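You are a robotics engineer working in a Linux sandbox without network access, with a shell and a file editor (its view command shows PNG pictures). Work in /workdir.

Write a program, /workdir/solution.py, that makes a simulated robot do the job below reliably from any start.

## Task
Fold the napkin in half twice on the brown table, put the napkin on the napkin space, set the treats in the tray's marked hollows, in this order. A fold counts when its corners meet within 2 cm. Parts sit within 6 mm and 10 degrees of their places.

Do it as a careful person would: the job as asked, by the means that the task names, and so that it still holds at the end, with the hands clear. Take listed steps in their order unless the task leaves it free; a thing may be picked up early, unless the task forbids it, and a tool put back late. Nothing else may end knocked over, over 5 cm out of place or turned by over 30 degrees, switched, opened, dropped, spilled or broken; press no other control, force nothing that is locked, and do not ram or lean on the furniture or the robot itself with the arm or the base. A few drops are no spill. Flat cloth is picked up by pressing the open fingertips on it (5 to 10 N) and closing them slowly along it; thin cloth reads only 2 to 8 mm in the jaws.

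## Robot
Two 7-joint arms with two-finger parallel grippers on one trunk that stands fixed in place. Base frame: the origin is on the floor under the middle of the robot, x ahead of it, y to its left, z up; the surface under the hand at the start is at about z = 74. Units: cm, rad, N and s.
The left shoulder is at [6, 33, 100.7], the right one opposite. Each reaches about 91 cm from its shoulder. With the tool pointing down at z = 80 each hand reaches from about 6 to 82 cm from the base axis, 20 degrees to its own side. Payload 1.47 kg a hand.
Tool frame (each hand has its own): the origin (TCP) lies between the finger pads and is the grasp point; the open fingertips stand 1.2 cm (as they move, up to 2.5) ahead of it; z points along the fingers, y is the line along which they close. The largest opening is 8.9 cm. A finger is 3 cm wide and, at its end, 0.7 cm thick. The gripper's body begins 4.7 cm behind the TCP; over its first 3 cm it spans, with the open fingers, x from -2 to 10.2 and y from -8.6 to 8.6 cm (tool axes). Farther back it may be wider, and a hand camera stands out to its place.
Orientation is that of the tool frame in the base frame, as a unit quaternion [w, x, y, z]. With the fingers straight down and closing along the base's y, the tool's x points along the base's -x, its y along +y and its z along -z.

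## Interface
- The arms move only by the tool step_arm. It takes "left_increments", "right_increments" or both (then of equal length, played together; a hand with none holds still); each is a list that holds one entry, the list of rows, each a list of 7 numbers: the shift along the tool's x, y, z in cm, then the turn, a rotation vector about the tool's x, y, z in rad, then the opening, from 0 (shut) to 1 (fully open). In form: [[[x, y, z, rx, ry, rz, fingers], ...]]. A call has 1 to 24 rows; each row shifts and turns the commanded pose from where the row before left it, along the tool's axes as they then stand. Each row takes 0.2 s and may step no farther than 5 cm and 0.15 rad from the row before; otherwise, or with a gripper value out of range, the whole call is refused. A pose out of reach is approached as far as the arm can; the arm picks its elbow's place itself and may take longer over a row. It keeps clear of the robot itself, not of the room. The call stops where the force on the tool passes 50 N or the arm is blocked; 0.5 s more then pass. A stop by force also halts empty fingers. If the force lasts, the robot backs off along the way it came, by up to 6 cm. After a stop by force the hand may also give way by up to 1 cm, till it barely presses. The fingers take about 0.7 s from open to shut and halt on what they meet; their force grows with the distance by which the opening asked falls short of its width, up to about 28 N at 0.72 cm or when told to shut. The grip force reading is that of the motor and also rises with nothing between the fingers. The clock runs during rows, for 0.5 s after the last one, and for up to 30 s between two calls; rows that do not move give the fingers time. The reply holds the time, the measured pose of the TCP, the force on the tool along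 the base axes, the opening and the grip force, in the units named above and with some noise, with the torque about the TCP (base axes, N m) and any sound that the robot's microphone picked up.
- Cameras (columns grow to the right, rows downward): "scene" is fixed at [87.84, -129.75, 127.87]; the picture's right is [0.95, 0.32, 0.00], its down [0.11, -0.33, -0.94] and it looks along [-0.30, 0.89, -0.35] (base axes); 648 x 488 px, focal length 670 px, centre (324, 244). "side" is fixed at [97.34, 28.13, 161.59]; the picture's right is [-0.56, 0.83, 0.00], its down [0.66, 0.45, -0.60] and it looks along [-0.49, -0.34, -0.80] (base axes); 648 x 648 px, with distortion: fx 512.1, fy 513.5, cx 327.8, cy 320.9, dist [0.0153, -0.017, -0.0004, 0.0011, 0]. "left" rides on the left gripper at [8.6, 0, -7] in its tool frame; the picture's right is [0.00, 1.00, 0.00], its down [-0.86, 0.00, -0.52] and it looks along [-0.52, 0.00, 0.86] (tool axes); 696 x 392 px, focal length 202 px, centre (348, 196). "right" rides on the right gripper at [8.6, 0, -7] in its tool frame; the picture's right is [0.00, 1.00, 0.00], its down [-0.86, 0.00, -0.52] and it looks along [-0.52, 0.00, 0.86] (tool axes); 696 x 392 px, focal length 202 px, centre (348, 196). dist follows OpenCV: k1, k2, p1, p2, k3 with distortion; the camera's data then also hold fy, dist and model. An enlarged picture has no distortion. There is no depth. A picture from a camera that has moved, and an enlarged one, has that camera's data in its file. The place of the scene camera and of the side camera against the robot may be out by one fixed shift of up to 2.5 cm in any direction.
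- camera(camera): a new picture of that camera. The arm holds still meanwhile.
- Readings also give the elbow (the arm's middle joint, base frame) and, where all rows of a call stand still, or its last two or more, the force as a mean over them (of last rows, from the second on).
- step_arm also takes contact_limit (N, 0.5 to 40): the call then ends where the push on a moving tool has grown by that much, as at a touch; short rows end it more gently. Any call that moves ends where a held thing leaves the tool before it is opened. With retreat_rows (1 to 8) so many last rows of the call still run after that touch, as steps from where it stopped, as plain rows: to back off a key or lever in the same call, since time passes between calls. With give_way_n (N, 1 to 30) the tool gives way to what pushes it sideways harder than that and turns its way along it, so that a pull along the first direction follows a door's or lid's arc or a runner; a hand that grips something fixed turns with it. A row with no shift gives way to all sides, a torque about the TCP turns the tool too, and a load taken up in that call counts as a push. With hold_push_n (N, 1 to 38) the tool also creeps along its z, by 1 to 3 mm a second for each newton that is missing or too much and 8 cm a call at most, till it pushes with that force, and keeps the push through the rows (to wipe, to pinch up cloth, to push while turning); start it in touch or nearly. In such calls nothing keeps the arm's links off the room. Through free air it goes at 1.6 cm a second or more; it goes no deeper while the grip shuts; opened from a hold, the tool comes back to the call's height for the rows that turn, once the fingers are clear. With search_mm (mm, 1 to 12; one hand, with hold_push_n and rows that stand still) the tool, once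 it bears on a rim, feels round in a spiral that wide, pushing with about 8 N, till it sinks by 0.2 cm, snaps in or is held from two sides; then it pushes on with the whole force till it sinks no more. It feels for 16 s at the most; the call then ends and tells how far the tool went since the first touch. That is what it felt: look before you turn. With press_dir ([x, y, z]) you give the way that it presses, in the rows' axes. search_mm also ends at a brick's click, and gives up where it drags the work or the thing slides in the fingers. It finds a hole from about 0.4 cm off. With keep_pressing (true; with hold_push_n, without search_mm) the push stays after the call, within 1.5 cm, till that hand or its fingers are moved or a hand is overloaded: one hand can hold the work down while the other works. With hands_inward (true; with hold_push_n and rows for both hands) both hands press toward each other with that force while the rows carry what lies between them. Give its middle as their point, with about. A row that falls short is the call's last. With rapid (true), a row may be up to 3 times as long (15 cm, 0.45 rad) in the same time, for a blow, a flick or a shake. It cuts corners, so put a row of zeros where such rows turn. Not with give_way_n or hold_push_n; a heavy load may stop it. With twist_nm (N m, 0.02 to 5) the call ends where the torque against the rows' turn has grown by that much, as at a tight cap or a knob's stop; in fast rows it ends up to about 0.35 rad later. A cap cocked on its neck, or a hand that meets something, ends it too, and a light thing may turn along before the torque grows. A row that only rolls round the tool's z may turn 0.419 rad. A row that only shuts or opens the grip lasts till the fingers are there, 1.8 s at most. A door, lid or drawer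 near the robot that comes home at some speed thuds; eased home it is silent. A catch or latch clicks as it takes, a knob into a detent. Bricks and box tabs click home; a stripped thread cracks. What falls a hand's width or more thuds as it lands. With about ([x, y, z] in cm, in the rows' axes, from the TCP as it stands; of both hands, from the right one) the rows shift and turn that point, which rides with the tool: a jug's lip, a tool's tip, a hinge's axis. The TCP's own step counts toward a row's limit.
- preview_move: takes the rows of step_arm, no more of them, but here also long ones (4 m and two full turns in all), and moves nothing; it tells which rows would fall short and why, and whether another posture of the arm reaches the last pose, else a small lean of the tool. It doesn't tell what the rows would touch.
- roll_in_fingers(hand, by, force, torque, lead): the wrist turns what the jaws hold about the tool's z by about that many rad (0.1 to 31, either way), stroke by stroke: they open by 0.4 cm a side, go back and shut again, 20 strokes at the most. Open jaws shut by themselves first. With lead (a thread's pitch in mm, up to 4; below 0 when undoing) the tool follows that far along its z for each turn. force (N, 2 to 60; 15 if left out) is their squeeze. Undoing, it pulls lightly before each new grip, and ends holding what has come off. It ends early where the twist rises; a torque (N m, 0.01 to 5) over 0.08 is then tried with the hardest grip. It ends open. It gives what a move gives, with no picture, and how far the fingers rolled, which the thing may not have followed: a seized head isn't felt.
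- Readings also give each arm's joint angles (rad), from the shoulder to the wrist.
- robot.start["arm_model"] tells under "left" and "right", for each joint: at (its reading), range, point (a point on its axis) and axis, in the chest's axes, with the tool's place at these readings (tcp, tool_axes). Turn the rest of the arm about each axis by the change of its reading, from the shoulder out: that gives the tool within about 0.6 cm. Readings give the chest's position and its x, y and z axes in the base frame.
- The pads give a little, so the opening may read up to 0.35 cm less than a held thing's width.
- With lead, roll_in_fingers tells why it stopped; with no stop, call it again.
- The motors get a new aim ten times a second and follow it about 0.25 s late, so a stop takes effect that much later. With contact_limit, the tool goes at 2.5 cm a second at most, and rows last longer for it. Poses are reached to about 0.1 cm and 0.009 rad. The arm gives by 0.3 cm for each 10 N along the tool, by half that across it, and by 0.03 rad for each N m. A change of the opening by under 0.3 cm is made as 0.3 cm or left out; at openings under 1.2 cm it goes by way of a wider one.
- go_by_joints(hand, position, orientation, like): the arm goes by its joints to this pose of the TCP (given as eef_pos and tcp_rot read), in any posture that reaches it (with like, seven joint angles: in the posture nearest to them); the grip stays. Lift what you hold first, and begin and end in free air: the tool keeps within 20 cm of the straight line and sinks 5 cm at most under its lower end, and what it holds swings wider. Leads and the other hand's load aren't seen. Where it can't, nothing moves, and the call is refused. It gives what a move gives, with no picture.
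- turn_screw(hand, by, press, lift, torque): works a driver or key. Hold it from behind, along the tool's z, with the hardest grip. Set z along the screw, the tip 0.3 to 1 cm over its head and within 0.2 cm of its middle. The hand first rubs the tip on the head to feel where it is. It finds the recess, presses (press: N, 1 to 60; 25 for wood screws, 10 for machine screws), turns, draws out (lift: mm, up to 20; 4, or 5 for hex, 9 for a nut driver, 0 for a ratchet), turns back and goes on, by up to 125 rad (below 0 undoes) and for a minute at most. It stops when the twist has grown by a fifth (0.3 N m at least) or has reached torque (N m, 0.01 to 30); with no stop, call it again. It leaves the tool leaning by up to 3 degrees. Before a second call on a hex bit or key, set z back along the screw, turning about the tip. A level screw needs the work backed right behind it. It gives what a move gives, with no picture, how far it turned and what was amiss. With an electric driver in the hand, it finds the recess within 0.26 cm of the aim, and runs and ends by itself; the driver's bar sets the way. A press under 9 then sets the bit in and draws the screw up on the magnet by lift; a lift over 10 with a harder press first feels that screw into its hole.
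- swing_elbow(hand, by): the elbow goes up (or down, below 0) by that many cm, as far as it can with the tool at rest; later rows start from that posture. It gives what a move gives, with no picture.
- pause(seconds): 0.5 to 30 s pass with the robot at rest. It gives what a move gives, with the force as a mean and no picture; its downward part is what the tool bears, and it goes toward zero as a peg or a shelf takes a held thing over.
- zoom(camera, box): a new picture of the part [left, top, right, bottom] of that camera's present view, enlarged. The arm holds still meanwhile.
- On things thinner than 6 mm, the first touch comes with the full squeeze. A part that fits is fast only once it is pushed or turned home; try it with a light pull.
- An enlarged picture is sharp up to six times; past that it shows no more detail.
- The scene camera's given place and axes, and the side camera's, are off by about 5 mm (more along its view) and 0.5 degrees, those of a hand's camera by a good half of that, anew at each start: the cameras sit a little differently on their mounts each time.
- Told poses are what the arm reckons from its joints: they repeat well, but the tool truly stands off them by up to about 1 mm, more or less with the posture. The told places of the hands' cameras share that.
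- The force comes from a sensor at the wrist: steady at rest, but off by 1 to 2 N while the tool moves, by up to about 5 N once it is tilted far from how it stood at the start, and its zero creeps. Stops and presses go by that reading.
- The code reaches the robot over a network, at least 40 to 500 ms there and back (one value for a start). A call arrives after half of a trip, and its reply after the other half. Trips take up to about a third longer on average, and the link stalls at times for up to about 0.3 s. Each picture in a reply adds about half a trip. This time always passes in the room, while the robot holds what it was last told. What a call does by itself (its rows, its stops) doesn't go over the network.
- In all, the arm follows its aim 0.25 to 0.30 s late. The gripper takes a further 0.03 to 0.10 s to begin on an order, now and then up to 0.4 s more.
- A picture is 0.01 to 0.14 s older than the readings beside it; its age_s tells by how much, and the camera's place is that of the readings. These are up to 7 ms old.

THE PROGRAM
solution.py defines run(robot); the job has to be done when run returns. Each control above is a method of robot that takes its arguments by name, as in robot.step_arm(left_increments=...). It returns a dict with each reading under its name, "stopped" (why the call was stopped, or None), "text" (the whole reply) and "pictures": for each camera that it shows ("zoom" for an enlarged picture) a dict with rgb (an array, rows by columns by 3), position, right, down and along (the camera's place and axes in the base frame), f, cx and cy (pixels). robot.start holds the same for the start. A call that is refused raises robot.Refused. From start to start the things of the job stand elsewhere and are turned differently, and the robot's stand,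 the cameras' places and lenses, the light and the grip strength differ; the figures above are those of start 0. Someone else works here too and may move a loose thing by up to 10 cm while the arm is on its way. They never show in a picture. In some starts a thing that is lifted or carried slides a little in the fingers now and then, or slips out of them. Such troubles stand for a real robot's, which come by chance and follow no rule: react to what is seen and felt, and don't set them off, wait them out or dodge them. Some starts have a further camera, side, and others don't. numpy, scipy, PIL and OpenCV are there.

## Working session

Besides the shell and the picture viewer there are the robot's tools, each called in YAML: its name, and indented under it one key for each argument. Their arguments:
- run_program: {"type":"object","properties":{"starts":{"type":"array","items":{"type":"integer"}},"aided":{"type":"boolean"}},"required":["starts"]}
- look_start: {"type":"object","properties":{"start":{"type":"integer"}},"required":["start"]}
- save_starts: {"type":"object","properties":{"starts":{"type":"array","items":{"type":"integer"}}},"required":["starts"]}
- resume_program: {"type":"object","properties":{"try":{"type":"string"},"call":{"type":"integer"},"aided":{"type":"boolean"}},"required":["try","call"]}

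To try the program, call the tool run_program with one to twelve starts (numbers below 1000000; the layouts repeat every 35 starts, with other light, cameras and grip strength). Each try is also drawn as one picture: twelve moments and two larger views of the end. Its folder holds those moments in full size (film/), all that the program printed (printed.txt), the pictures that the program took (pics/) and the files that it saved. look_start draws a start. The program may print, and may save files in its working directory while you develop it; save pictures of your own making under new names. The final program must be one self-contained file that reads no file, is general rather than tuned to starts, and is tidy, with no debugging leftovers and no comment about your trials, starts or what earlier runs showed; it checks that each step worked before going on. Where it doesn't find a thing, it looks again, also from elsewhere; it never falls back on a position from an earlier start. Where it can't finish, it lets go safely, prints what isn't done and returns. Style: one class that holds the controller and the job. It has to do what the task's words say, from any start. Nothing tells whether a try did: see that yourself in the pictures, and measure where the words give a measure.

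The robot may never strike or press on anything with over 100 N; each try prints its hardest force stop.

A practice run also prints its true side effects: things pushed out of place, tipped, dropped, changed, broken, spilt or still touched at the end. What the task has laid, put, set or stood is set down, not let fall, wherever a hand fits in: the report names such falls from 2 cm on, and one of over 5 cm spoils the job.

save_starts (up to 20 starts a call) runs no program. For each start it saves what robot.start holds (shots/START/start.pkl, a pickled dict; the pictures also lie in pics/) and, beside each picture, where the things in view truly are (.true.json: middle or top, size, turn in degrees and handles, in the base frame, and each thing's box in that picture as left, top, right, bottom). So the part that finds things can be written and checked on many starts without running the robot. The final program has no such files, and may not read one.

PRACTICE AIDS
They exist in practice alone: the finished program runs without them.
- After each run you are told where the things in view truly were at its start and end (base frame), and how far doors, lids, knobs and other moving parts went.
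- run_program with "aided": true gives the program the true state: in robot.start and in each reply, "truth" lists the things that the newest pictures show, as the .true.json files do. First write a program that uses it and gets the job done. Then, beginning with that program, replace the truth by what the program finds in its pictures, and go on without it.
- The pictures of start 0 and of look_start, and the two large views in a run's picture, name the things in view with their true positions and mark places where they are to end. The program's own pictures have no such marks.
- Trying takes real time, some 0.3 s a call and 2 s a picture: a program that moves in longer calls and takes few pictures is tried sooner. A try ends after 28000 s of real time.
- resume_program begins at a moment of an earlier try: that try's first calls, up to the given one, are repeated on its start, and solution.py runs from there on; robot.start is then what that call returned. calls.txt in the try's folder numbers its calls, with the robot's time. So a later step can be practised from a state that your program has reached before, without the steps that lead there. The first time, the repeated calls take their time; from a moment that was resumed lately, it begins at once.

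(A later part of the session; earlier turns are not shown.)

```bash
cd /workdir && ls && wc -l src/*.py exp/*.py && cat src/a_head.py
```

```text
__pycache__
ana.py
build.py
cl.py
core.py
counter.txt
data.py
dev.py
exp
kin.py
mont.py
mounts.pkl
pics
prep.py
runs
shots
solution.py
src
start0
t1.py
t2.py
t3.py
t4.py
t5.py
t6.py
tools_truth.py
tplan.py
tv.py
v
  235 src/a_head.py
  123 src/b_motion.py
   68 src/c_camera.py
   58 src/d_napkin_vision.py
  100 src/e_thing_vision.py
   58 src/f_survey.py
  184 src/g_cloth.py
  213 src/h_treats.py
    7 exp/cloth.py
   26 exp/collect.py
   76 exp/devbase.py
   24 exp/lay.py
   19 exp/pie.py
   38 exp/s1.py
   60 exp/s2.py
   50 exp/s3.py
   12 exp/treats.py
 1351 total
"""Fold a napkin twice, lay it on its space in the tray, then set the treats in their hollows."""
import itertools
from collections import namedtuple

import cv2
import numpy as np
from scipy import ndimage, optimize
from scipy.spatial.transform import Rotation

HANDS = ('left', 'right')
UP = np.array([0., 0., 1.])
TABLE = 74.0
FULL_OPENING = 8.89
CAMERA_IN_TOOL = np.array([8.6, 0., -7.])
CLEAR_RAY = np.array([-0.24, 0., 0.97])  # middle of the view that the fingers leave free (tool axes)
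REST_POSTURE = np.array([0., 0., 0., 2., 0., 1., 0.])
HANDY = np.array([42., 12.])  # where both hands work with ease
MOUNT_ERROR = np.array([0.25, 0.25, 0.3, 0.005, 0.005, 0.005])  # usual shift and turn of a hand camera

NAPKIN, PITCH, BAND = 32.0, 6.4, 1.8  # side, and spacing and width of its green bands


class Failed(Exception):
    """A step could not be done."""


def heading(degrees):
    return np.array([np.cos(np.radians(degrees)), np.sin(np.radians(degrees)), 0.])


def bearing(v):
    return np.degrees(np.arctan2(v[1], v[0]))


def wrap(degrees, period=360.):
    return (degrees + period / 2) % period - period / 2


def at(point, z):
    return np.array([point[0], point[1], z], float)


def apart(a, b):
    return np.hypot(a[0] - b[0], a[1] - b[1])


def turn(axis, degrees):
    return Rotation.from_rotvec(np.asarray(axis) * np.radians(degrees)).as_matrix()


def leaning(toward, degrees):
    """Rotation that tips the hand's body toward a bearing."""
    return turn(heading(toward + 90), degrees)


def pointing_down(camera_side):
    """Tool axes with the fingers straight down and the camera on the given bearing."""
    return np.stack([heading(camera_side), heading(camera_side - 90), -UP], axis=1)


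def tip_ahead(opening):
    """How far the fingertips stand ahead of the TCP."""
    return np.interp(opening, [0, 3, 4.5, 6, 7, 8, 8.9], [2.5, 2.47, 2.36, 2.15, 1.9, 1.6, 1.2])


def redness(rgb):
    return (rgb[..., 0] - rgb[..., 1]) / (rgb[..., 0] + rgb[..., 1] + 20)


def plaid(along, across):
    """The napkin's redness at these distances from a crossing of its bands."""
    band = [np.clip(0.5 + 5 * (BAND / 2 - np.abs(wrap(d, PITCH))), 0, 1) for d in (along[:, None], across[None, :])]
    return (0.6 - np.maximum(*band)).astype(np.float32)


def best_match(image, template):
    """Correlation of the template's best fit and the (row, column) of its middle there."""
    scores = cv2.matchTemplate(np.nan_to_num(image, nan=0.15), template, cv2.TM_CCOEFF_NORMED)
    row, column = np.unravel_index(scores.argmax(), scores.shape)
    scores = np.pad(scores, 1, mode='reflect')
    lines = scores[row:row + 3, column + 1], scores[row + 1, column:column + 3]
    fraction = [0.5 * (a - c) / min(a - 2 * b + c, -1e-6) for a, b, c in lines]
    return scores.max(), np.array([row, column]) + fraction + (np.array(template.shape) - 1) / 2


def place_of(places, index):
    return places[0, 0] + index[0] * (places[1, 0] - places[0, 0]) + index[1] * (places[0, 1] - places[0, 0])


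def brightness(rgb):
    return np.log(rgb[..., 1] + rgb[..., 2] + 40)


def warmth(rgb):
    return np.log(np.maximum(rgb[..., 0] - rgb[..., 2], 0) + 40)


def depth_of_colour(rgb):
    return 2 * np.log((rgb[..., 0] + 20) / (rgb[..., 1] + rgb[..., 2] + 40))


def ring(radius, sign=1, centre=(0, 0)):
    """Outline rows (x, y, nx, ny); the normals point inward for sign 1."""
    out = np.array([heading(a)[:2] for a in np.arange(0, 360, 10)])
    return np.c_[centre + radius * out, -sign * out]


def polygon(corners, sign=1):
    """Outline rows of a counter-clockwise polygon."""
    rows = []
    for a, b in zip(np.array(corners, float), np.roll(corners, -1, axis=0)):
        length = np.linalg.norm(b - a)
        normal = sign * np.array([a[1] - b[1], b[0] - a[0]]) / length
        count = int(np.ceil(length / 0.6))
        rows += [np.r_[a + (b - a) * (n + 0.5) / count, normal] for n in range(count)]
    return np.array(rows)


def rectangle(length, width, sign=1, centre=(0, 0)):
    return polygon(np.array([(-1, -1), (1, -1), (1, 1), (-1, 1)]) * [length / 2, width / 2] + centre, sign)


def placed(local, centre, angle):
    """Points given along and to the left of a bearing, in the base frame."""
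    local = np.asarray(local, float)
    return centre + local[..., :1] * heading(angle) + local[..., 1:2] * heading(angle + 90)


def outside(points, centre, angle, size):
    """How far points lie outside a rectangle; below zero within it."""
    local = (points - centre) @ np.c_[heading(angle), heading(angle + 90)]
    return (np.abs(local) - np.divide(size, 2)).max(-1)


# How the hands hold a crease. half: half their spacing; splay: how far each leans outward
# length: cloth that hangs from the fingertips; tilt: their lean as it touches down
# drag, tail: how far it is drawn along while and after it is lowered
Hold = namedtuple('Hold', 'half splay back_to_back length tilt drag tail')
CARRYING = Hold(0.0, {'right': 0}, False, 13.8, 0, 1.0, 0.3)

# size, result: the napkin before and after; centre: middle of the pinch on it; marks: the crossings beside the hands
# least: what the jaws read with all layers in them; direction, lean: how it is best laid down
# behind: where its middle then lies from the fingertips; quarter: the turn from there to its new bearing
Fold = namedtuple('Fold', 'hold size result centre marks opening least direction lean behind quarter')
OPEN, STRIP, SQUARE = (NAPKIN, NAPKIN), (NAPKIN, NAPKIN / 2), (NAPKIN / 2, NAPKIN / 2)
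FIRST_FOLD = Fold(Hold(14.0, {'left': 0, 'right': 0}, False, 13.7, 15, 2.0, 0.7), OPEN, STRIP, (0., 0.),
                  {'left': -12.8, 'right': 12.8}, 4.6, 0.08, 110, 35, 5.3, 90)
SECOND_FOLD = Fold(Hold(5.7, {'left': 12, 'right': 12}, True, 11.55, 0, 2.0, 2.0), STRIP, SQUARE, (-0.6, 0.3),
                   {'left': -1.6, 'right': 4.8}, FULL_OPENING, 0.18, 200, 0, 2.9, 0)


def on_crease(hold, middle, toward, lean=0., opening=None):
    """Waypoint with the shut fingertips on a crease that is to be laid down toward a bearing."""
    waypoint = {}
    for hand, splay in hold.splay.items():
        side = toward + (90 if hand == 'right' else -90)
        axes = leaning(toward, lean) @ leaning(side, splay) @ pointing_down(side if hold.back_to_back else toward - 90)
        tip = middle + hold.half * heading(side) + 1.5 * np.sin(np.radians(splay)) * UP
        waypoint[hand] = tip - tip_ahead(0) * axes[:, 2], axes, opening
    return waypoint


def laying(hold, start, toward, end, direction, lean, height=0.):
    """(fingertips, bearing, lean) by which cloth is lifted at start, carried hanging and laid flat, ending at end."""
    forward, run = heading(direction), hold.length + hold.drag
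    touch = end - (run + hold.tail) * forward
    hanging = touch - 1.5 * forward + (hold.length + 2) * UP
    steps = [(at(start + share * (hanging - start), max(hanging[2], height)), toward + share * (direction - toward),
              hold.tilt * share ** 2) for share in np.linspace(0, 1, 9)] + [(hanging, direction, hold.tilt)]
    for share in np.linspace(0, 1, 9):
        tip = touch + run * (1 - (1 - share) ** 1.4) * forward + np.interp(share, (0, 1), (hold.length - 0.3, 1.5)) * UP
        steps.append((tip, direction, np.interp(share, (0.3, 0.9), (hold.tilt, lean))))
    return steps + [(end + z * UP, direction, lean) for z in (1.5, 1 + lean / 150)]


def leaving(tip, toward, lean):
    """(fingertips, bearing, lean, opening) by which a crease that has been laid down is let go."""
    steps = [(tip, toward, lean, opening) for opening in np.interp(range(4), (0, 2), (1.3, 4 - lean / 16))]
    return steps + [(tip + ahead * heading(toward) + rise * UP, toward, lean * (rise < 5), None)
                    for ahead, rise in ((2, 1.8), (2 + lean / 25, 3.7), (3 + lean / 25, 12))]


def scooping(middle, toward, ahead, opening, rise=0., lean=40):
    """Waypoint with the lower fingertip just off the table, this far from the napkin's middle toward its crease."""
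    axes = leaning(toward, lean) @ pointing_down(toward - 90)
    lip = at(middle + ahead * heading(toward), TABLE + 0.08 + 0.7 * np.sin(np.radians(lean)) + rise)
    return {'right': (lip + axes[:, 1] * opening / 2 - axes[:, 2] * tip_ahead(opening), axes, opening)}


# outline, level: what is seen from above and how high it lies; turns: the bearings to try for it
# tint: green's share between blue and red; squeeze: opening asked of the jaws; grip: height of the fingertips
Treat = namedtuple('Treat', 'outline level turns features least tint width squeeze height grip hollow')
CARROT_SIDE = [(-5.8, 0.9), (-4.6, 1.26), (1.2, 1.15), (4.95, 0.85), (5.9, 0.28)]
CARROT = polygon([(x, -y) for x, y in CARROT_SIDE] + CARROT_SIDE[::-1])
PIE = np.r_[ring(2.13, -1), polygon([heading(36 * n)[:2] * (0.95 if n % 2 else 2.0) for n in range(10)])]
TREATS = {
    'carrot': Treat(CARROT, 1.1, range(0, 360, 6), [warmth], 0.78, (0.2, 0.6), 2.3, 1.5, 2.5, 0.2, (4.43, 0.)),
    'pie': Treat(PIE, 2.7, range(0, 72, 9), [brightness], 0.55, None, 5.4, 4.9, 2.9, 1.25, (9.62, -4.5)),
    'apple': Treat(ring(2.77), 2.6, [0], [redness, depth_of_colour], 0.5, (-0.6, 0.18), 5.5, 4.7, 4.8, 1.3, (17.03, -4.5)),
    'orange': Treat(ring(2.8), 2.2, [0], [warmth, depth_of_colour], 0.55, (0.2, 0.8), 5.5, 4.7, 4.4, 1.25, (17.03, 6.2)),
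    'milk': Treat(ring(1.62), 10.2, [0], [redness, depth_of_colour], 0.6, (-0.6, 0.18), 4.8, 4.0, 10.4, 4.0, (9.62, 6.2)),
}
TRAY_TOP, TRAY_FLOOR, TRAY_SIZE = TABLE + 1.8, TABLE + 0.8, (41.3, 23.0)
NAPKIN_SPACE, SPACE_SIDE = (-9.15, 0.), 20.85
TRAY_FRAME = np.r_[rectangle(*TRAY_SIZE), rectangle(SPACE_SIDE, SPACE_SIDE, -1, NAPKIN_SPACE),
                   rectangle(3.2, 14, -1, TREATS['carrot'].hollow)]
HOLLOWS = {name: ring(radius, -1, TREATS[name].hollow)
           for name, radius in (('pie', 2.6), ('apple', 2.4), ('orange', 2.4), ('milk', 2.55))}


def in_hand_boxes(opening):
    """The room that a hand takes, as (lowest, highest) corners in the tool's axes."""
    return np.array([((-1.5, -opening / 2 - 1.0, -1), (1.5, opening / 2 + 1.0, 2.5)),
                     ((-2, -opening / 2 - 2.5, -4), (2, opening / 2 + 2.5, -1)),
                     ((-2, -8.6, -11), (2, 8.6, -4)),
                     ((2, -3, -13), (10.5, 3, -4.7)),
                     ((-4.5, -6.5, -26), (4.5, 6.5, -7.7))])


def surface(name, centre, angle):
    """Points on the sides and top of a treat whose outline lies at this place."""
    treat = TREATS[name]
    shape = CARROT if name == 'carrot' else ring(treat.width / 2)
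    sections = [(1, treat.level), (0.6, treat.height)]
    if name == 'milk':
        sections = [(1, 2), (1, 4), (1, 6), (0.8, 8), (0.7, treat.height)]
    return np.concatenate([placed(size * shape[::2, :2], centre + (z - treat.level) * UP, angle)
                           for size, z in sections])


def clearance(position, axes, opening, obstacles):
    local = ((obstacles - position) @ axes)[:, None]
    low, high = in_hand_boxes(opening).transpose(1, 0, 2)
    return np.linalg.norm(np.maximum(np.maximum(low - local, local - high), 0), axis=2).min(initial=99)
```

```bash
cd /workdir && cat src/g_cloth.py
```

```text
    # ---------------------------------------------------------------- napkin

    def see_napkin(self):
        """Look where the napkin lies, and that it lies as neatly as it should; gives its middle and bearing."""
        near, angle, size = self.napkin
        for farther, swing in (0, 0), (10, 40), (16, -40):
            view = self.look('right', near, 0.4 * size[0] + 12 + farther, 0.5 * size[0] + 24 + farther, swing)
            found = self.find_napkin(view, size, near, 12, angle + np.arange(-30, 31, 2.))
            self.note('stray', found and self.stray_cloth(view, *found, size))
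            if found and (size == OPEN or self.stray_cloth(view, *found, size) < 3):
                self.napkin = *found, size
                self.note_treats(view, found[0])
                return found
        raise Failed('I do not see the napkin lie flat with its corners together')

    def hindrance(self, waypoints, patches, things):
        """How badly these poses, and these patches (middle, bearing, size) of cloth, fit the arms and the things."""
        total = sum(max(0, 1.3 - outside(things, *patch).min(initial=99)) for patch in patches)
        for waypoint in waypoints:
            for hand, (position, axes, _) in waypoint.items():
                total += 2 * self.strain(hand, position, axes) + max(0, 2 - clearance(position, axes, 5, things))
        return total

    def plan_fold(self, fold, middle, toward):
        """The (hold, end, direction, lean) that suits this fold and the step after it best."""
        things, (low, high) = self.things(), self.bounds
        size = fold.hold.length + fold.hold.drag + fold.hold.tail + 5, fold.size[1] + 1.5

        def plan(values):
            splay = dict(fold.hold.splay, right=fold.hold.splay['right'] + np.clip(values[4], 0, 14))
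            return fold.hold._replace(splay=splay), at(values, TABLE), values[2], np.clip(values[3], 0, fold.lean)

        def cost(values):
            hold, end, direction, lean = plan(values)
            steps = laying(hold, middle, toward, end, direction, lean)[::2]
            poses = [on_crease(hold, *step) for step in steps + leaving(*steps[-1])[-2:]]
            laid, bed = (end - distance * heading(direction) for distance in (fold.behind, size[0] / 2 - 3))
            rim = placed(rectangle(*size), bed, direction)
            if fold.result == STRIP:
                poses += [on_crease(SECOND_FOLD.hold, laid + z * UP, direction + 90) for z in (0, 14)]
            else:
                poses += [scooping(laid, direction, 9, 4, rise) for rise in (0, 12)]
                rim = np.r_[rim, [laid + 11.5 * heading(direction)]]
            patches = [(tip, turned, (7, size[1])) for tip, turned, _ in steps[1:4]] + [(bed, direction, size)] * 4
            overhang = max(0, low[0] - rim[:, 0].min(), (rim[:, :2] - high).max())
            unusual = ((direction - fold.direction) / 20) ** 2 + ((values[3] - fold.lean) / 15) ** 2 + abs(values[4]) / 12
            return self.hindrance(poses, patches, things) + 4 * overhang + unusual + apart(end, HANDY) / 30

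        fits, spread = [], np.r_[np.zeros((1, 5)), np.diag([-6, 8, 12, -8, 6])]
        for place, more in (HANDY, 0), (middle[:2], 7):
            first = np.array([*place, fold.direction, fold.lean, more])
            fits.append(optimize.minimize(cost, first, method='Nelder-Mead',
                                          options=dict(initial_simplex=first + spread, xatol=0.3, fatol=0.03)))
        best = min(fits, key=lambda fit: fit.fun)
        self.note('plan', best.fun, best.x, best.nfev)
        return plan(best.x)

    def aim(self, fold, hold, middle, toward):
        """Hover over the fold line and give each hand's pose on it as its own camera sees it, or None."""
        centre = placed(fold.centre, middle, toward)
        hover = on_crease(hold._replace(half=max(hold.half, 11)), centre + 13 * UP, toward, opening=fold.opening)
        if not all([self.travel(hand, *hover[hand]) for hand in HANDS]):
            return None
        poses = {}
        for hand in HANDS:
            mark = placed((0, fold.marks[hand]), middle, toward)
            view = self.shoot(hand, mark, 18)
            whole, seen = self.find_napkin(view, fold.size, middle, 11, [toward]), self.crossing(view, mark, toward)
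            self.note('mark', hand, None if seen is None else (seen, seen - mark))
            if seen is None or not whole or abs((whole[0] - middle) @ heading(toward)) > 2:
                return None
            poses[hand] = on_crease(hold, centre + seen - mark, toward)[hand]
        return poses

    def pinch(self, poses, opening):
        """Press the open fingertips on the cloth and close them slowly along it."""
        sunk = tip_ahead(0) - tip_ahead(opening) - 0.9
        self.follow([{hand: (position + sunk * axes[:, 2] + z * UP, axes, opening)
                      for hand, (position, axes, _) in poses.items()} for z in (5, 0)])
        for _ in range(4):
            count = int(max(self.width(hand) for hand in poses) / 0.8) + 3
            shares = np.r_[np.ones(3), np.linspace(1, 0, count + 1), 0, 0]
            rows = {hand + '_increments': [[[0] * 6 + [share * min(self.width(hand) / FULL_OPENING, 1)] for share in shares]]
                    for hand in poses}
            if not self.call('step_arm', hold_push_n=7, **rows)['stopped']:
                break
        self.opening.update(dict.fromkeys(poses, 0.))
        self.note('pinch', [(hand, self.width(hand)) for hand in poses])

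    def take_up(self, fold, poses):
        """Pinch the fold line with both hands; a hand that misses a layer tries again a little further in."""
        inward = heading(bearing(poses['right'][0] - poses['left'][0]))
        missed = HANDS
        for attempt in range(3):
            shift = {'left': 0.7 * attempt * inward, 'right': -0.7 * attempt * inward}
            self.pinch({hand: (poses[hand][0] + shift[hand], *poses[hand][1:]) for hand in missed},
                       min(fold.opening + attempt, FULL_OPENING))
            missed = [hand for hand in HANDS if self.width(hand) < fold.least]
            if not missed:
                return True
            self.open_hands(missed)
        self.open_hands(HANDS)
        return False

    def open_hands(self, hands):
        poses = {hand: self.pose(hand) for hand in hands}
        self.follow([{hand: (position + z * UP, axes, opening) for hand, (position, axes) in poses.items()}
                     for z, opening in ((0.3, 1.5), (0.3, 3), (0.3, 4.5), (6, 4.5))])

    def lead(self, hold, steps):
        """Take held cloth through these steps, going on after a stop for as long as it stays in the jaws."""
        route = [on_crease(hold, *step) for step in steps]
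        for _ in range(3):
            if self.follow(route, step=2.2) or min(self.width(hand) for hand in hold.splay) < 0.05:
                break
            here = self.pose('right')[0]
            route = route[np.argmin([np.linalg.norm(waypoint['right'][0] - here) for waypoint in route]):]

    def lay(self, hold, steps):
        self.lead(hold, steps[:10])
        self.lead(hold, steps[10:])
        self.follow([on_crease(hold, *step) for step in leaving(*steps[-1])])

    def fold(self, fold):
        """Lift the napkin by its middle line, so that it hangs double, and lay it down again."""
        for _ in range(4):
            middle, toward = self.napkin[:2]
            hold, end, direction, lean = self.plan_fold(fold, middle, toward)
            poses = self.aim(fold, hold, middle, toward)
            if poses and self.take_up(fold, poses):
                left, right = (position + tip_ahead(0) * axes[:, 2] for position, axes in map(self.pose, HANDS))
                hold = hold._replace(half=apart(left, right) / 2)
                self.lay(hold, laying(hold, (left + right) / 2, toward, end, direction, lean))
                self.napkin = end - fold.behind * heading(direction), direction + fold.quarter, fold.result
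            self.park('left')
            self.see_napkin()
            if self.napkin[2] == fold.result:
                return
        raise Failed('I cannot get hold of the napkin')

    def plan_transfer(self, start, toward):
        """Steps that take the hanging napkin to its space, along the side of the tray that suits best."""
        space, treats, plans = at(placed(NAPKIN_SPACE, *self.tray), TRAY_FLOOR), self.obstacles(), []
        for direction in 135 + wrap(self.tray[1] - 135, 180), 135 + wrap(self.tray[1] - 45, 180):
            end = placed((4.9, -0.4), space, direction)
            path = laying(CARRYING, start, toward, end, direction, 25)[1:8]
            under = np.min([outside(treats, tip, turned, (8, 18)) for tip, turned, _ in path], axis=0) < 1
            height = treats[under, 2].max(initial=TRAY_TOP) + CARRYING.length + 2.5
            steps = laying(CARRYING, start, toward, end, direction, 25, height)
            cost = self.hindrance([on_crease(CARRYING, *step) for step in steps[::2]], [(*steps[9][:2], (7, 17))], treats)
            plans.append((cost + abs(direction - toward) / 200, steps))
        self.note('transfer', [(cost, steps[-1][1], steps[0][0][2]) for cost, steps in plans])
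        return min(plans, key=lambda plan: plan[0])[1]

    def scoop(self, depth):
        """Slide one finger under the second crease and shut the other on it; True if all layers are in the jaws."""
        middle, toward = self.napkin[:2]
        if not self.travel('right', *scooping(middle, toward, 9, 4, 12)['right']):
            return False
        self.follow([scooping(middle, toward, 9, 4, rise) for rise in (4, 0)])
        self.follow([scooping(middle, toward, 8 - depth, opening) for opening in (*np.linspace(4, 0, 9), 0, 0)], step=0.7)
        self.note('scoop', self.width('right'))
        if self.width('right') > 0.175:
            return True
        self.follow([scooping(middle, toward, 8 - depth, opening) for opening in (1, 2, 3)]
                    + [scooping(middle, toward, 10, 3, rise) for rise in (0.5, 10)], step=2)
        return False

    def move_napkin(self):
        """Put the folded napkin on its space."""
        for attempt in range(4):
            self.view_tray()
            middle, toward = self.see_napkin()
            depth = 3.2 + 0.4 * attempt
            if self.scoop(depth):
                break
        else:
            raise Failed('I cannot get hold of the folded napkin')
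        steps = self.plan_transfer(placed((-2, 0), middle, toward), toward)
        self.lead(CARRYING, [(middle + 8 * UP, toward, 0), steps[0]])
        self.lay(CARRYING, steps)
        self.napkin = at(placed(NAPKIN_SPACE, *self.tray), TRAY_FLOOR + 0.2), steps[-1][1], SQUARE
        self.see_napkin()
```

```bash
cd /workdir && cat src/b_motion.py src/c_camera.py
```

```text
class TreatTrayJob:
    def __init__(self, robot):
        self.robot = robot
        self.now = robot.start
        self.chest = np.array(robot.start['chest position'], float)
        self.opening = {h: min(FULL_OPENING, robot.start[h + '_grip_width']) for h in HANDS}
        self.mount = {h: np.zeros(6) for h in HANDS}
        self.tray = None  # middle, bearing
        self.napkin = None  # middle, bearing, size; its creases lie ahead and to the right
        self.bounds = None  # lowest and highest corner of the area that is known to be table
        self.treats, self.seated = {}, set()

    # ---------------------------------------------------------------- arms

    def call(self, control, **arguments):
        reply = getattr(self.robot, control)(**arguments)
        if 'left_eef_pos' in reply:
            self.now = reply
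        return reply

    def pose(self, hand):
        w, x, y, z = self.now[hand + '_tcp_rot']
        return np.array(self.now[hand + '_eef_pos'], float), Rotation.from_quat([x, y, z, w]).as_matrix()

    def width(self, hand):
        return self.now[hand + '_grip_width']

    def shoulder(self, hand):
        return self.chest + self.robot.start['arm_model'][hand]['point'][0]

    def outward(self, hand, point):
        return bearing(point - self.shoulder(hand))

    def spare_reach(self, hand, position, axes):
        """Length left in the arm at this pose, below zero when it is out of reach."""
        span = position - 24.7 * axes[:, 2] - self.shoulder(hand)
        along = span @ axes[:, 2]
        return 64.9 - np.hypot(along, np.sqrt(span @ span - along ** 2) - 7.6)

    def strain(self, hand, position, axes):
        """By how much a pose is too far from the shoulder, or too near to it or to the rest of the robot."""
        wrist = position - 24.7 * axes[:, 2]
        own, other = (apart(wrist, self.shoulder(h)) for h in sorted(HANDS, key=lambda h: h != hand))
        return max(1 - self.spare_reach(hand, position, axes), (27 - own) / 4, (22 - other) / 4,
                   (self.chest[0] + 17 - wrist[0]) / 4 * (abs(wrist[1]) < 33), 0)

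    def posture(self, hand, position, axes):
        """Joint angles for a pose, with the elbow up and the wrist far from its limits."""
        model = self.robot.start['arm_model'][hand]
        points, directions = np.array(model['point']) + self.chest, np.array(model['axis'], float)
        low, high = np.array(model['range']).T
        angles = REST_POSTURE.copy()
        for step in range(80):
            rotation, shift, joints = np.eye(3), np.zeros(3), []
            for point, axis, change in zip(points, directions, angles - model['at']):
                joints.append((rotation @ point + shift, rotation @ axis))
                local = turn(axis, np.degrees(change))
                shift, rotation = shift + rotation @ (point - local @ point), rotation @ local
            tcp = rotation @ (self.chest + model['tcp']) + shift
            twist = Rotation.from_matrix(axes @ np.array(model['tool_axes']) @ rotation.T).as_rotvec()
            error = np.r_[(position - tcp) / 30, twist]
            if step >= 40 and np.linalg.norm(error) < 2e-3:
                break
            jacobian = np.array([np.r_[np.cross(a, tcp - p) / 30, a] for p, a in joints]).T
            inverse = jacobian.T @ np.linalg.inv(jacobian @ jacobian.T + 1e-3 * np.eye(6))
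            change = inverse @ error
            if step < 40:
                change += 0.3 * (np.eye(7) - inverse @ jacobian) @ (REST_POSTURE - angles)
            angles = np.clip(angles + change / max(1, np.abs(change).max() / 0.4), low + 0.08, high - 0.08)
        return angles

    def follow(self, waypoints, step=4.0, **options):
        """Move through waypoints {hand: (position, axes, opening or None)}; True if the last was reached."""
        last = {h: self.pose(h) for h in waypoints[0]}
        rows = {h: [] for h in last}
        for waypoint in waypoints:
            twists = {h: Rotation.from_matrix(last[h][1].T @ waypoint[h][1]).as_rotvec() for h in last}
            count = int(np.ceil(max(max(np.linalg.norm(waypoint[h][0] - last[h][0]) / step,
                                        np.linalg.norm(twists[h]) / 0.14, 0.5) for h in last)))
            for hand, (position, axes, opening) in waypoint.items():
                if opening is not None:
                    self.opening[hand] = opening
                shift, frame = (position - last[hand][0]) / count, last[hand][1]
                for _ in range(count):
                    row = np.r_[frame.T @ shift, twists[hand] / count, self.opening[hand] / FULL_OPENING]
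                    rows[hand].append(row.tolist())
                    frame = frame @ Rotation.from_rotvec(twists[hand] / count).as_matrix()
                last[hand] = position, axes
        for first in range(0, len(rows[hand]), 24):
            increments = {h + '_increments': [rows[h][first:first + 24]] for h in rows}
            if self.call('step_arm', **increments, **options)['stopped']:
                return False
        return all(self.is_at(h, *last[h]) for h in last)

    def is_at(self, hand, position, axes):
        here, frame = self.pose(hand)
        return np.linalg.norm(here - position) < 0.6 and Rotation.from_matrix(frame.T @ axes).magnitude() < 0.05

    def move(self, hand, position, axes=None, opening=None, **options):
        axes = self.pose(hand)[1] if axes is None else axes
        return self.follow([{hand: (position, axes, opening)}], **options)

    def travel(self, hand, position, axes, opening=None):
        """Bring an empty hand to a pose in free air, in a good posture."""
        here, frame = self.pose(hand)
        if here[2] < TABLE + 19:
            self.move(hand, at(here, TABLE + 20))
        high = at(position, max(position[2], TABLE + 20))
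        x, y, z, w = Rotation.from_matrix(axes).as_quat().tolist()
        try:
            self.call('go_by_joints', hand=hand, position=high.tolist(), orientation=[w, x, y, z],
                      like=self.posture(hand, high, axes).tolist())
        except self.robot.Refused:
            self.move(hand, high, axes)
        if opening is None and self.is_at(hand, position, axes):
            return True
        return self.follow([{hand: (high, axes, opening)}, {hand: (position, axes, None)}])

    def park(self, hand):
        side = 1 if hand == 'left' else -1
        self.travel(hand, self.shoulder(hand) + [36, 14 * side, 10], pointing_down(20 * side), FULL_OPENING)

    # ------------------------------------------------------------- cameras

    def projection(self, picture, mount=None):
        """3 x 4 camera matrix of a hand's picture, with the camera's mounting error taken out."""
        mount = self.mount[picture['hand']] if mount is None else mount
        told = np.array([picture['right'], picture['down'], picture['along']])
        axes = Rotation.from_rotvec(mount[3:]).as_matrix() @ told
        lens = np.array([[picture['f'], 0, picture['cx'] - 0.5], [0, picture['f'], picture['cy'] - 0.5], [0, 0, 1]])
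        return lens @ np.c_[axes, -axes @ (picture['position'] + told.T @ mount[:3])]

    def pixels(self, picture, points, mount=None):
        matrix = self.projection(picture, mount)
        seen = np.asarray(points) @ matrix[:, :3].T + matrix[:, 3]
        return seen[..., :2] / seen[..., 2:]

    def on_plane(self, picture, pixels, z):
        matrix = self.projection(picture)
        inverse = np.linalg.inv(matrix[:, :3])
        eye = -inverse @ matrix[:, 3]
        pixels = np.asarray(pixels, float)
        rays = np.concatenate([pixels, np.ones_like(pixels[..., :1])], axis=-1) @ inverse.T
        return eye + rays * (z - eye[2]) / rays[..., 2:]

    def shoot(self, hand, target, radius):
        """Enlarged picture of a ball of this radius round the target, from where the hand is."""
        position, axes = self.pose(hand)
        corners = target + radius * np.array([heading(a) for a in range(0, 360, 30)])
        x, y, z = ((corners - position) @ axes - CAMERA_IN_TOOL).T
        depth = np.maximum(0.856 * z - 0.517 * x, 1)
        lens = self.robot.start['pictures'][hand]
        size = np.array(lens['rgb'].shape[1::-1])
        seen = lens['f'] * np.c_[y, -0.856 * x - 0.517 * z] / depth[:, None] + [lens['cx'], lens['cy']]
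        low, high = np.clip(seen.min(0), 0, size), np.clip(seen.max(0), 0, size)
        extent = size * np.clip(np.max((high - low) / size), 1 / 6, 1)
        low = np.clip((low + high - extent) / 2, 0, size - extent)
        reply = self.call('zoom', camera=hand, box=np.r_[low, low + extent].round().astype(int).tolist())
        return dict(reply['pictures']['zoom'], hand=hand)

    def viewpoint(self, hand, target, distance, swing=0.):
        """Pose from which the camera sees the target; swing turns the camera round from the far side."""
        out = self.outward(hand, target)
        overhead = leaning(out + swing + 180, 14) @ pointing_down(out + swing)
        for lean in range(0, 50, 4):
            axes = leaning(out + 180, lean) @ overhead
            position = target - axes @ (distance * CLEAR_RAY + CAMERA_IN_TOOL)
            if self.spare_reach(hand, position, axes) > 2:
                break
        return position, axes

    def look(self, hand, target, radius, distance, swing=0.):
        self.travel(hand, *self.viewpoint(hand, target, distance, swing))
        return self.shoot(hand, target, radius)

    def sample(self, picture, points, blur=0.):
        """Colours at a 2-D array of places, smoothed over about blur cm; NaN outside the picture."""
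        image = picture['rgb'].astype(np.float32)
        sigma = blur * picture['f'] / np.linalg.norm(points.reshape(-1, 3).mean(0) - picture['position'])
        if sigma > 0.3:
            image = cv2.GaussianBlur(image, (0, 0), sigma)
        return cv2.remap(image, self.pixels(picture, points).astype(np.float32), None, cv2.INTER_LINEAR,
                         borderValue=(np.nan,) * 3)

    def top_view(self, picture, centre, angle, half, scale):
        """The picture laid flat on the centre's level: rows run along the bearing, columns to its left."""
        along, across = (np.arange(-round(h * scale), round(h * scale) + 1) / scale for h in half)
        places = centre + along[:, None, None] * heading(angle) + across[None, :, None] * heading(angle + 90)
        return self.sample(picture, places, 0.4 / scale), places
```

```bash
cd /workdir && cat src/d_napkin_vision.py src/e_thing_vision.py src/f_survey.py
```

```text
    # ------------------------------------------------------ seeing the napkin

    def find_napkin(self, picture, size, near, radius, angles):
        """Middle and bearing of the napkin's top layer of this size, on the level of near, or None."""
        along, across = (np.arange(-side / 2 - 1, side / 2 + 1.1, 0.4) for side in size)
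        template = plaid(along - (NAPKIN - size[0]) / 2, across + (NAPKIN - size[1]) / 2)
        template[np.abs(along) > size[0] / 2] = template[:, np.abs(across) > size[1] / 2] = 0.2
        fits = []
        for angle in angles:
            view, places = self.top_view(picture, near, angle, np.divide(size, 2) + 1 + radius, 2.5)
            score, index = best_match(redness(view), template)
            fits.append((score, place_of(places, index), angle))
        score, middle, angle = max(fits, key=lambda fit: fit[0])
        self.note('napkin', size, score, middle, angle)
        return (middle, angle) if score > 0.5 else None

    def stray_cloth(self, picture, middle, angle, size):
        """Area of the red cloth that shows more than a fold's tolerance outside the top layer."""
        view, places = self.top_view(picture, middle, angle, np.divide(size, 2) + 3, 5)
        red, beyond = redness(view), outside(places, middle, angle, size)
        limit = (np.nanpercentile(red[beyond < 0], 75) + np.nanmedian(red[beyond > 2])) / 2
        return np.sum(red[beyond > 2] > limit) / 25

    def crossing(self, picture, near, angle, slack=1.3):
        """The crossing of two bands that lies near a place, on that place's level, or None."""
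        steps = np.arange(-2, 2.01, 0.1)
        view, places = self.top_view(picture, near, angle, (2 + slack,) * 2, 10)
        score, index = best_match(redness(view), plaid(steps, steps))
        found = place_of(places, index)
        whole = not np.isnan(view[tuple(slice(max(0, round(i) - 18), round(i) + 19) for i in index)]).any()
        return found if score > 0.7 and whole and np.abs(index / 10 - 2 - slack).max() < slack - 0.05 else None

    def calibrate(self, hand, pictures, middle, angle):
        """Find how a hand's camera truly sits on its mount, from several views of the plaid."""
        grid = np.array([middle + PITCH * (i * heading(angle) + k * heading(angle + 90))
                         for i in range(-2, 3) for k in range(-2, 3)])
        sightings = []
        for picture in pictures:
            found = [self.crossing(picture, place, angle) for place in grid]
            seen = [n for n, place in enumerate(found) if place is not None]
            if len(seen) >= 6:
                sightings.append((picture, seen, self.pixels(picture, [found[n] for n in seen])))

        def residuals(values):
            mount, offsets = values[:6] * MOUNT_ERROR, values[6:].reshape(-1, 3)
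            parts = [values[:6], (offsets / [20, 20, 0.05]).ravel()]
            for picture, seen, pixels in sightings:
                weight = np.linalg.norm(picture['position'] - middle) / picture['f'] / 0.03
                parts.append((self.pixels(picture, (grid + offsets)[seen], mount) - pixels).ravel() * weight)
            return np.concatenate(parts)

        fit = optimize.least_squares(residuals, np.zeros(6 + grid.size), method='lm')
        fit = optimize.least_squares(residuals, fit.x, loss='soft_l1', x_scale='jac', max_nfev=30)
        if len(sightings) < 3 or np.median(np.abs(fit.fun)) > 2 or np.abs(fit.x[:6]).max() > 5:
            return False
        self.mount[hand] = fit.x[:6] * MOUNT_ERROR
        return True

    # -------------------------------------------- seeing the tray and treats

    def candidates(self, picture, outline, feature, near, radius, angles):
        """Likely (score, centre, bearing) of an outline within a radius of a place, the best first."""
        scale = 3
        reach = int(np.ceil(np.linalg.norm(outline[:, :2], axis=1).max() * scale)) + 1
        view, places = self.top_view(picture, near, 0, (radius + reach / scale,) * 2, scale)
        slope = np.stack([ndimage.gaussian_filter(feature(view), 0.9, order=o, truncate=3) for o in ((1, 0), (0, 1))], -1)
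        slope = np.nan_to_num(slope / np.sqrt((slope ** 2).sum(-1, keepdims=True) + (0.15 / scale) ** 2))
        scores = []
        for angle in angles:
            kernel = np.zeros((2 * reach + 1, 2 * reach + 1, 2), np.float32)
            cells = np.round(placed(outline, 0, angle)[:, :2] * scale).astype(int) + reach
            np.add.at(kernel, tuple(cells.T), placed(outline[:, 2:], 0, angle)[:, :2] / len(outline))
            scores.append(cv2.matchTemplate(slope.astype(np.float32), kernel, cv2.TM_CCORR))
        best, turned = np.max(scores, axis=0), np.argmax(scores, axis=0)
        peaks = np.argwhere((best == ndimage.maximum_filter(best, 2 * scale + 1)) & (best > 0.25))
        found = [(best[r, c], places[r + reach, c + reach], angles[turned[r, c]]) for r, c in peaks]
        return sorted(found, key=lambda one: -one[0])[:40]

    def snap(self, picture, outline, feature, centre, angle):
        """Fit an outline to the edges near it; gives the share of it that is seen, the centre and the bearing."""
        leverage = outline[:, 0] * outline[:, 3] - outline[:, 1] * outline[:, 2]
        for span in (0.7, 0.4, 0.3):
            offsets = np.arange(-span, span + 0.01, 0.025)
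            normals = placed(outline[:, 2:], 0, angle)
            lines = placed(outline, centre, angle)[:, None] + offsets[:, None] * normals[:, None]
            rise = np.gradient(feature(self.sample(picture, lines, 0.06)), 0.025, axis=1)
            in_view = max(np.isfinite(rise).all(1).sum(), 0.6 * len(outline))
            rise = ndimage.gaussian_filter1d(np.nan_to_num(rise), 2, axis=1)
            gaps, strength = offsets[rise.argmax(1)], np.clip(rise.max(1) / 0.6, 0, 1) ** 2
            effect = np.c_[normals[:, :2], leverage, np.ones(len(outline))]
            change, weight = np.zeros(4), strength
            for tolerance in (0.4, 0.2, 0.1, 0.07, 0.07):
                change = np.linalg.solve(effect.T * weight @ effect + 0.05 * np.eye(4), effect.T * weight @ gaps)
                weight = strength / (1 + ((gaps - effect @ change) / tolerance) ** 2)
            centre, angle = centre + at(change, 0), angle + np.degrees(change[2])
        seen = (np.abs(gaps - effect @ change) < 0.15) & (strength > 0.15)
        return seen.sum() / in_view * (abs(change[3]) < 0.2), centre, angle

    def find_tray(self, picture, near, radius):
        """Enter the tray's place if the picture shows it; the treats that sit in it go along."""
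        outline = np.concatenate([TRAY_FRAME] + [HOLLOWS[name] for name in HOLLOWS if name not in self.seated])
        angles = self.tray[1] + np.arange(-36, 37, 2.) if self.tray else np.arange(0, 360, 2.)
        found = self.candidates(picture, outline, brightness, at(near, TRAY_TOP), radius, angles)
        fits = [self.snap(picture, outline, brightness, centre, angle + flip)
                for _, centre, angle in found[:3] for flip in ((0,) if self.tray else (0, 180))]
        share, *tray = max(fits, key=lambda fit: fit[0], default=(0,))
        self.note('tray', share, self.tray and tray and (tray[0] - self.tray[0], tray[1] - self.tray[1]))
        if share > 0.5:
            self.tray = tuple(tray)
            for name in self.seated:
                self.treats[name] = self.hollow(name, TRAY_FLOOR + TREATS[name].level), self.tray[1] + 90
        return share > 0.5

    def looks_like(self, picture, name, centre, angle):
        """Whether the colours within a found outline are those of the treat."""
        treat = TREATS[name]
        if name == 'pie':
            star, filling = ([centre + r * heading(angle + a + 72 * n) for n in range(5)] for r, a in ((0.8, 0), (1.6, 36)))
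            light, dark = np.median(self.sample(picture, np.array([star, filling]))[..., 1], axis=1)
            return dark < 0.62 * light
        if name == 'milk':
            red, green, blue = self.sample(picture, placed(ring(2.2)[None], centre - 5.2 * UP, 0))[0].T
            if np.mean((blue > 0.55 * red) & (green > 0.7 * red) & (green > 70)) < 0.4:
                return False
        inside = placed(np.array([0.35, 0.55, 0.75])[:, None, None] * treat.outline[:, :2], centre, angle)
        red, green, blue = self.sample(picture, inside).T
        if name == 'orange' and np.percentile(red, 10) < 0.55 * np.median(red):
            return False
        tint = (green - blue) / np.maximum(red - blue, 1)
        return np.mean((red > 1.6 * blue) & (treat.tint[0] < tint) & (tint < treat.tint[1])) > 0.55

    def find_treat(self, picture, name, near, radius, floor=TABLE, allowed=lambda place: True):
        """(centre, bearing) of a treat that stands on the given floor near a place, or None."""
        treat, fits = TREATS[name], []
        near = at(near, floor + treat.level)
        for feature in treat.features:
            found = self.candidates(picture, treat.outline, feature, near, radius, treat.turns)
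            for score, centre, angle in [one for one in found if one[0] > treat.least and allowed(one[1])][:6]:
                if self.looks_like(picture, name, centre, angle):
                    share, centre, angle = self.snap(picture, treat.outline, feature, centre, angle)
                    if share > 0.65:
                        fits.append((score + share, centre, angle))
        return max(fits, key=lambda fit: fit[0])[1:] if fits else None

    def on_tray(self, point):
        return outside(point, *self.tray, TRAY_SIZE) < 0

    def on_bare_table(self, point):
        return not self.on_tray(point) and outside(point, *self.napkin) > 1

    def note_treats(self, picture, near):
        """Enter the treats that a wide view shows on the bare table; gives their names."""
        found = {name: self.find_treat(picture, name, near, 45, allowed=self.on_bare_table)
                 for name in TREATS if name not in self.seated}
        found = {name: place for name, place in found.items() if place}
        self.treats.update(found)
        return set(found)

    # ---------------------------------------------------------- looking round

    def survey(self):
        """Find the napkin, the tray and the treats, and calibrate both hand cameras on the napkin."""
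        self.park('right')
        for x, y in (52, 22), (45, 40), (62, 5), (45, -5):
            left_view = self.look('left', np.array([x, y, TABLE]), 30, 56)
            napkin = self.find_napkin(left_view, OPEN, np.array([x, y, TABLE]), 28, range(135, 225, 2))
            if napkin:
                break
        else:
            raise Failed('I cannot find the napkin')
        for hand in HANDS:
            if hand == 'right':
                self.park('left')
            for attempt in range(3):
                middle, angle = napkin
                sideways = heading(self.outward(hand, middle) + 90)
                views = []
                for shift, distance, swing in (-7, 42, -90), (0, 30, 0), (7, 42, 90), (-8, 48, 20):
                    self.travel(hand, *self.viewpoint(hand, middle + shift * sideways, distance + 2 * attempt, swing))
                    views.append(self.shoot(hand, middle, 19))
                if self.calibrate(hand, views, middle, angle):
                    break
                view = self.look(hand, middle, 30, 50)
                napkin = self.find_napkin(view, OPEN, middle, 15, range(135, 225, 2)) or napkin
        for x, y in (52, -25), (45, -45), (45, -5), (65, -25):
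            right_view = self.look('right', np.array([x, y, TABLE]), 30, 56)
            if self.find_tray(right_view, (x, y), 32):
                break
        else:
            raise Failed('I cannot find the tray')
        self.napkin = *napkin, OPEN
        self.note_treats(right_view, (x + 10, y))
        self.refresh(list(TREATS))
        things = np.r_[placed(rectangle(*OPEN), *napkin), self.things()]
        self.bounds = things[:, :2].min(0), things[:, :2].max(0)

    def view_tray(self, along=0., distance=44):
        """Look at the tray afresh, aiming this far along it from its middle; gives the picture."""
        for farther, swing in (0, 0), (10, 40), (14, -40):
            target = placed((along, 0), *self.tray)
            view = self.look('right', target, 0.6 * (distance + farther), distance + farther, swing)
            if self.find_tray(view, self.tray[0], 12 + farther):
                return view
        raise Failed('I cannot find the tray any more')

    def hollow(self, name, z):
        return at(placed(TREATS[name].hollow, *self.tray), z)

    def obstacles(self, but=None):
        return np.concatenate([np.zeros((0, 3))] + [surface(name, *place) for name, place in self.treats.items()
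                                                    if name != but])


    def things(self):
        return np.r_[self.obstacles(), placed(rectangle(*TRAY_SIZE)[::3], *self.tray)]
```

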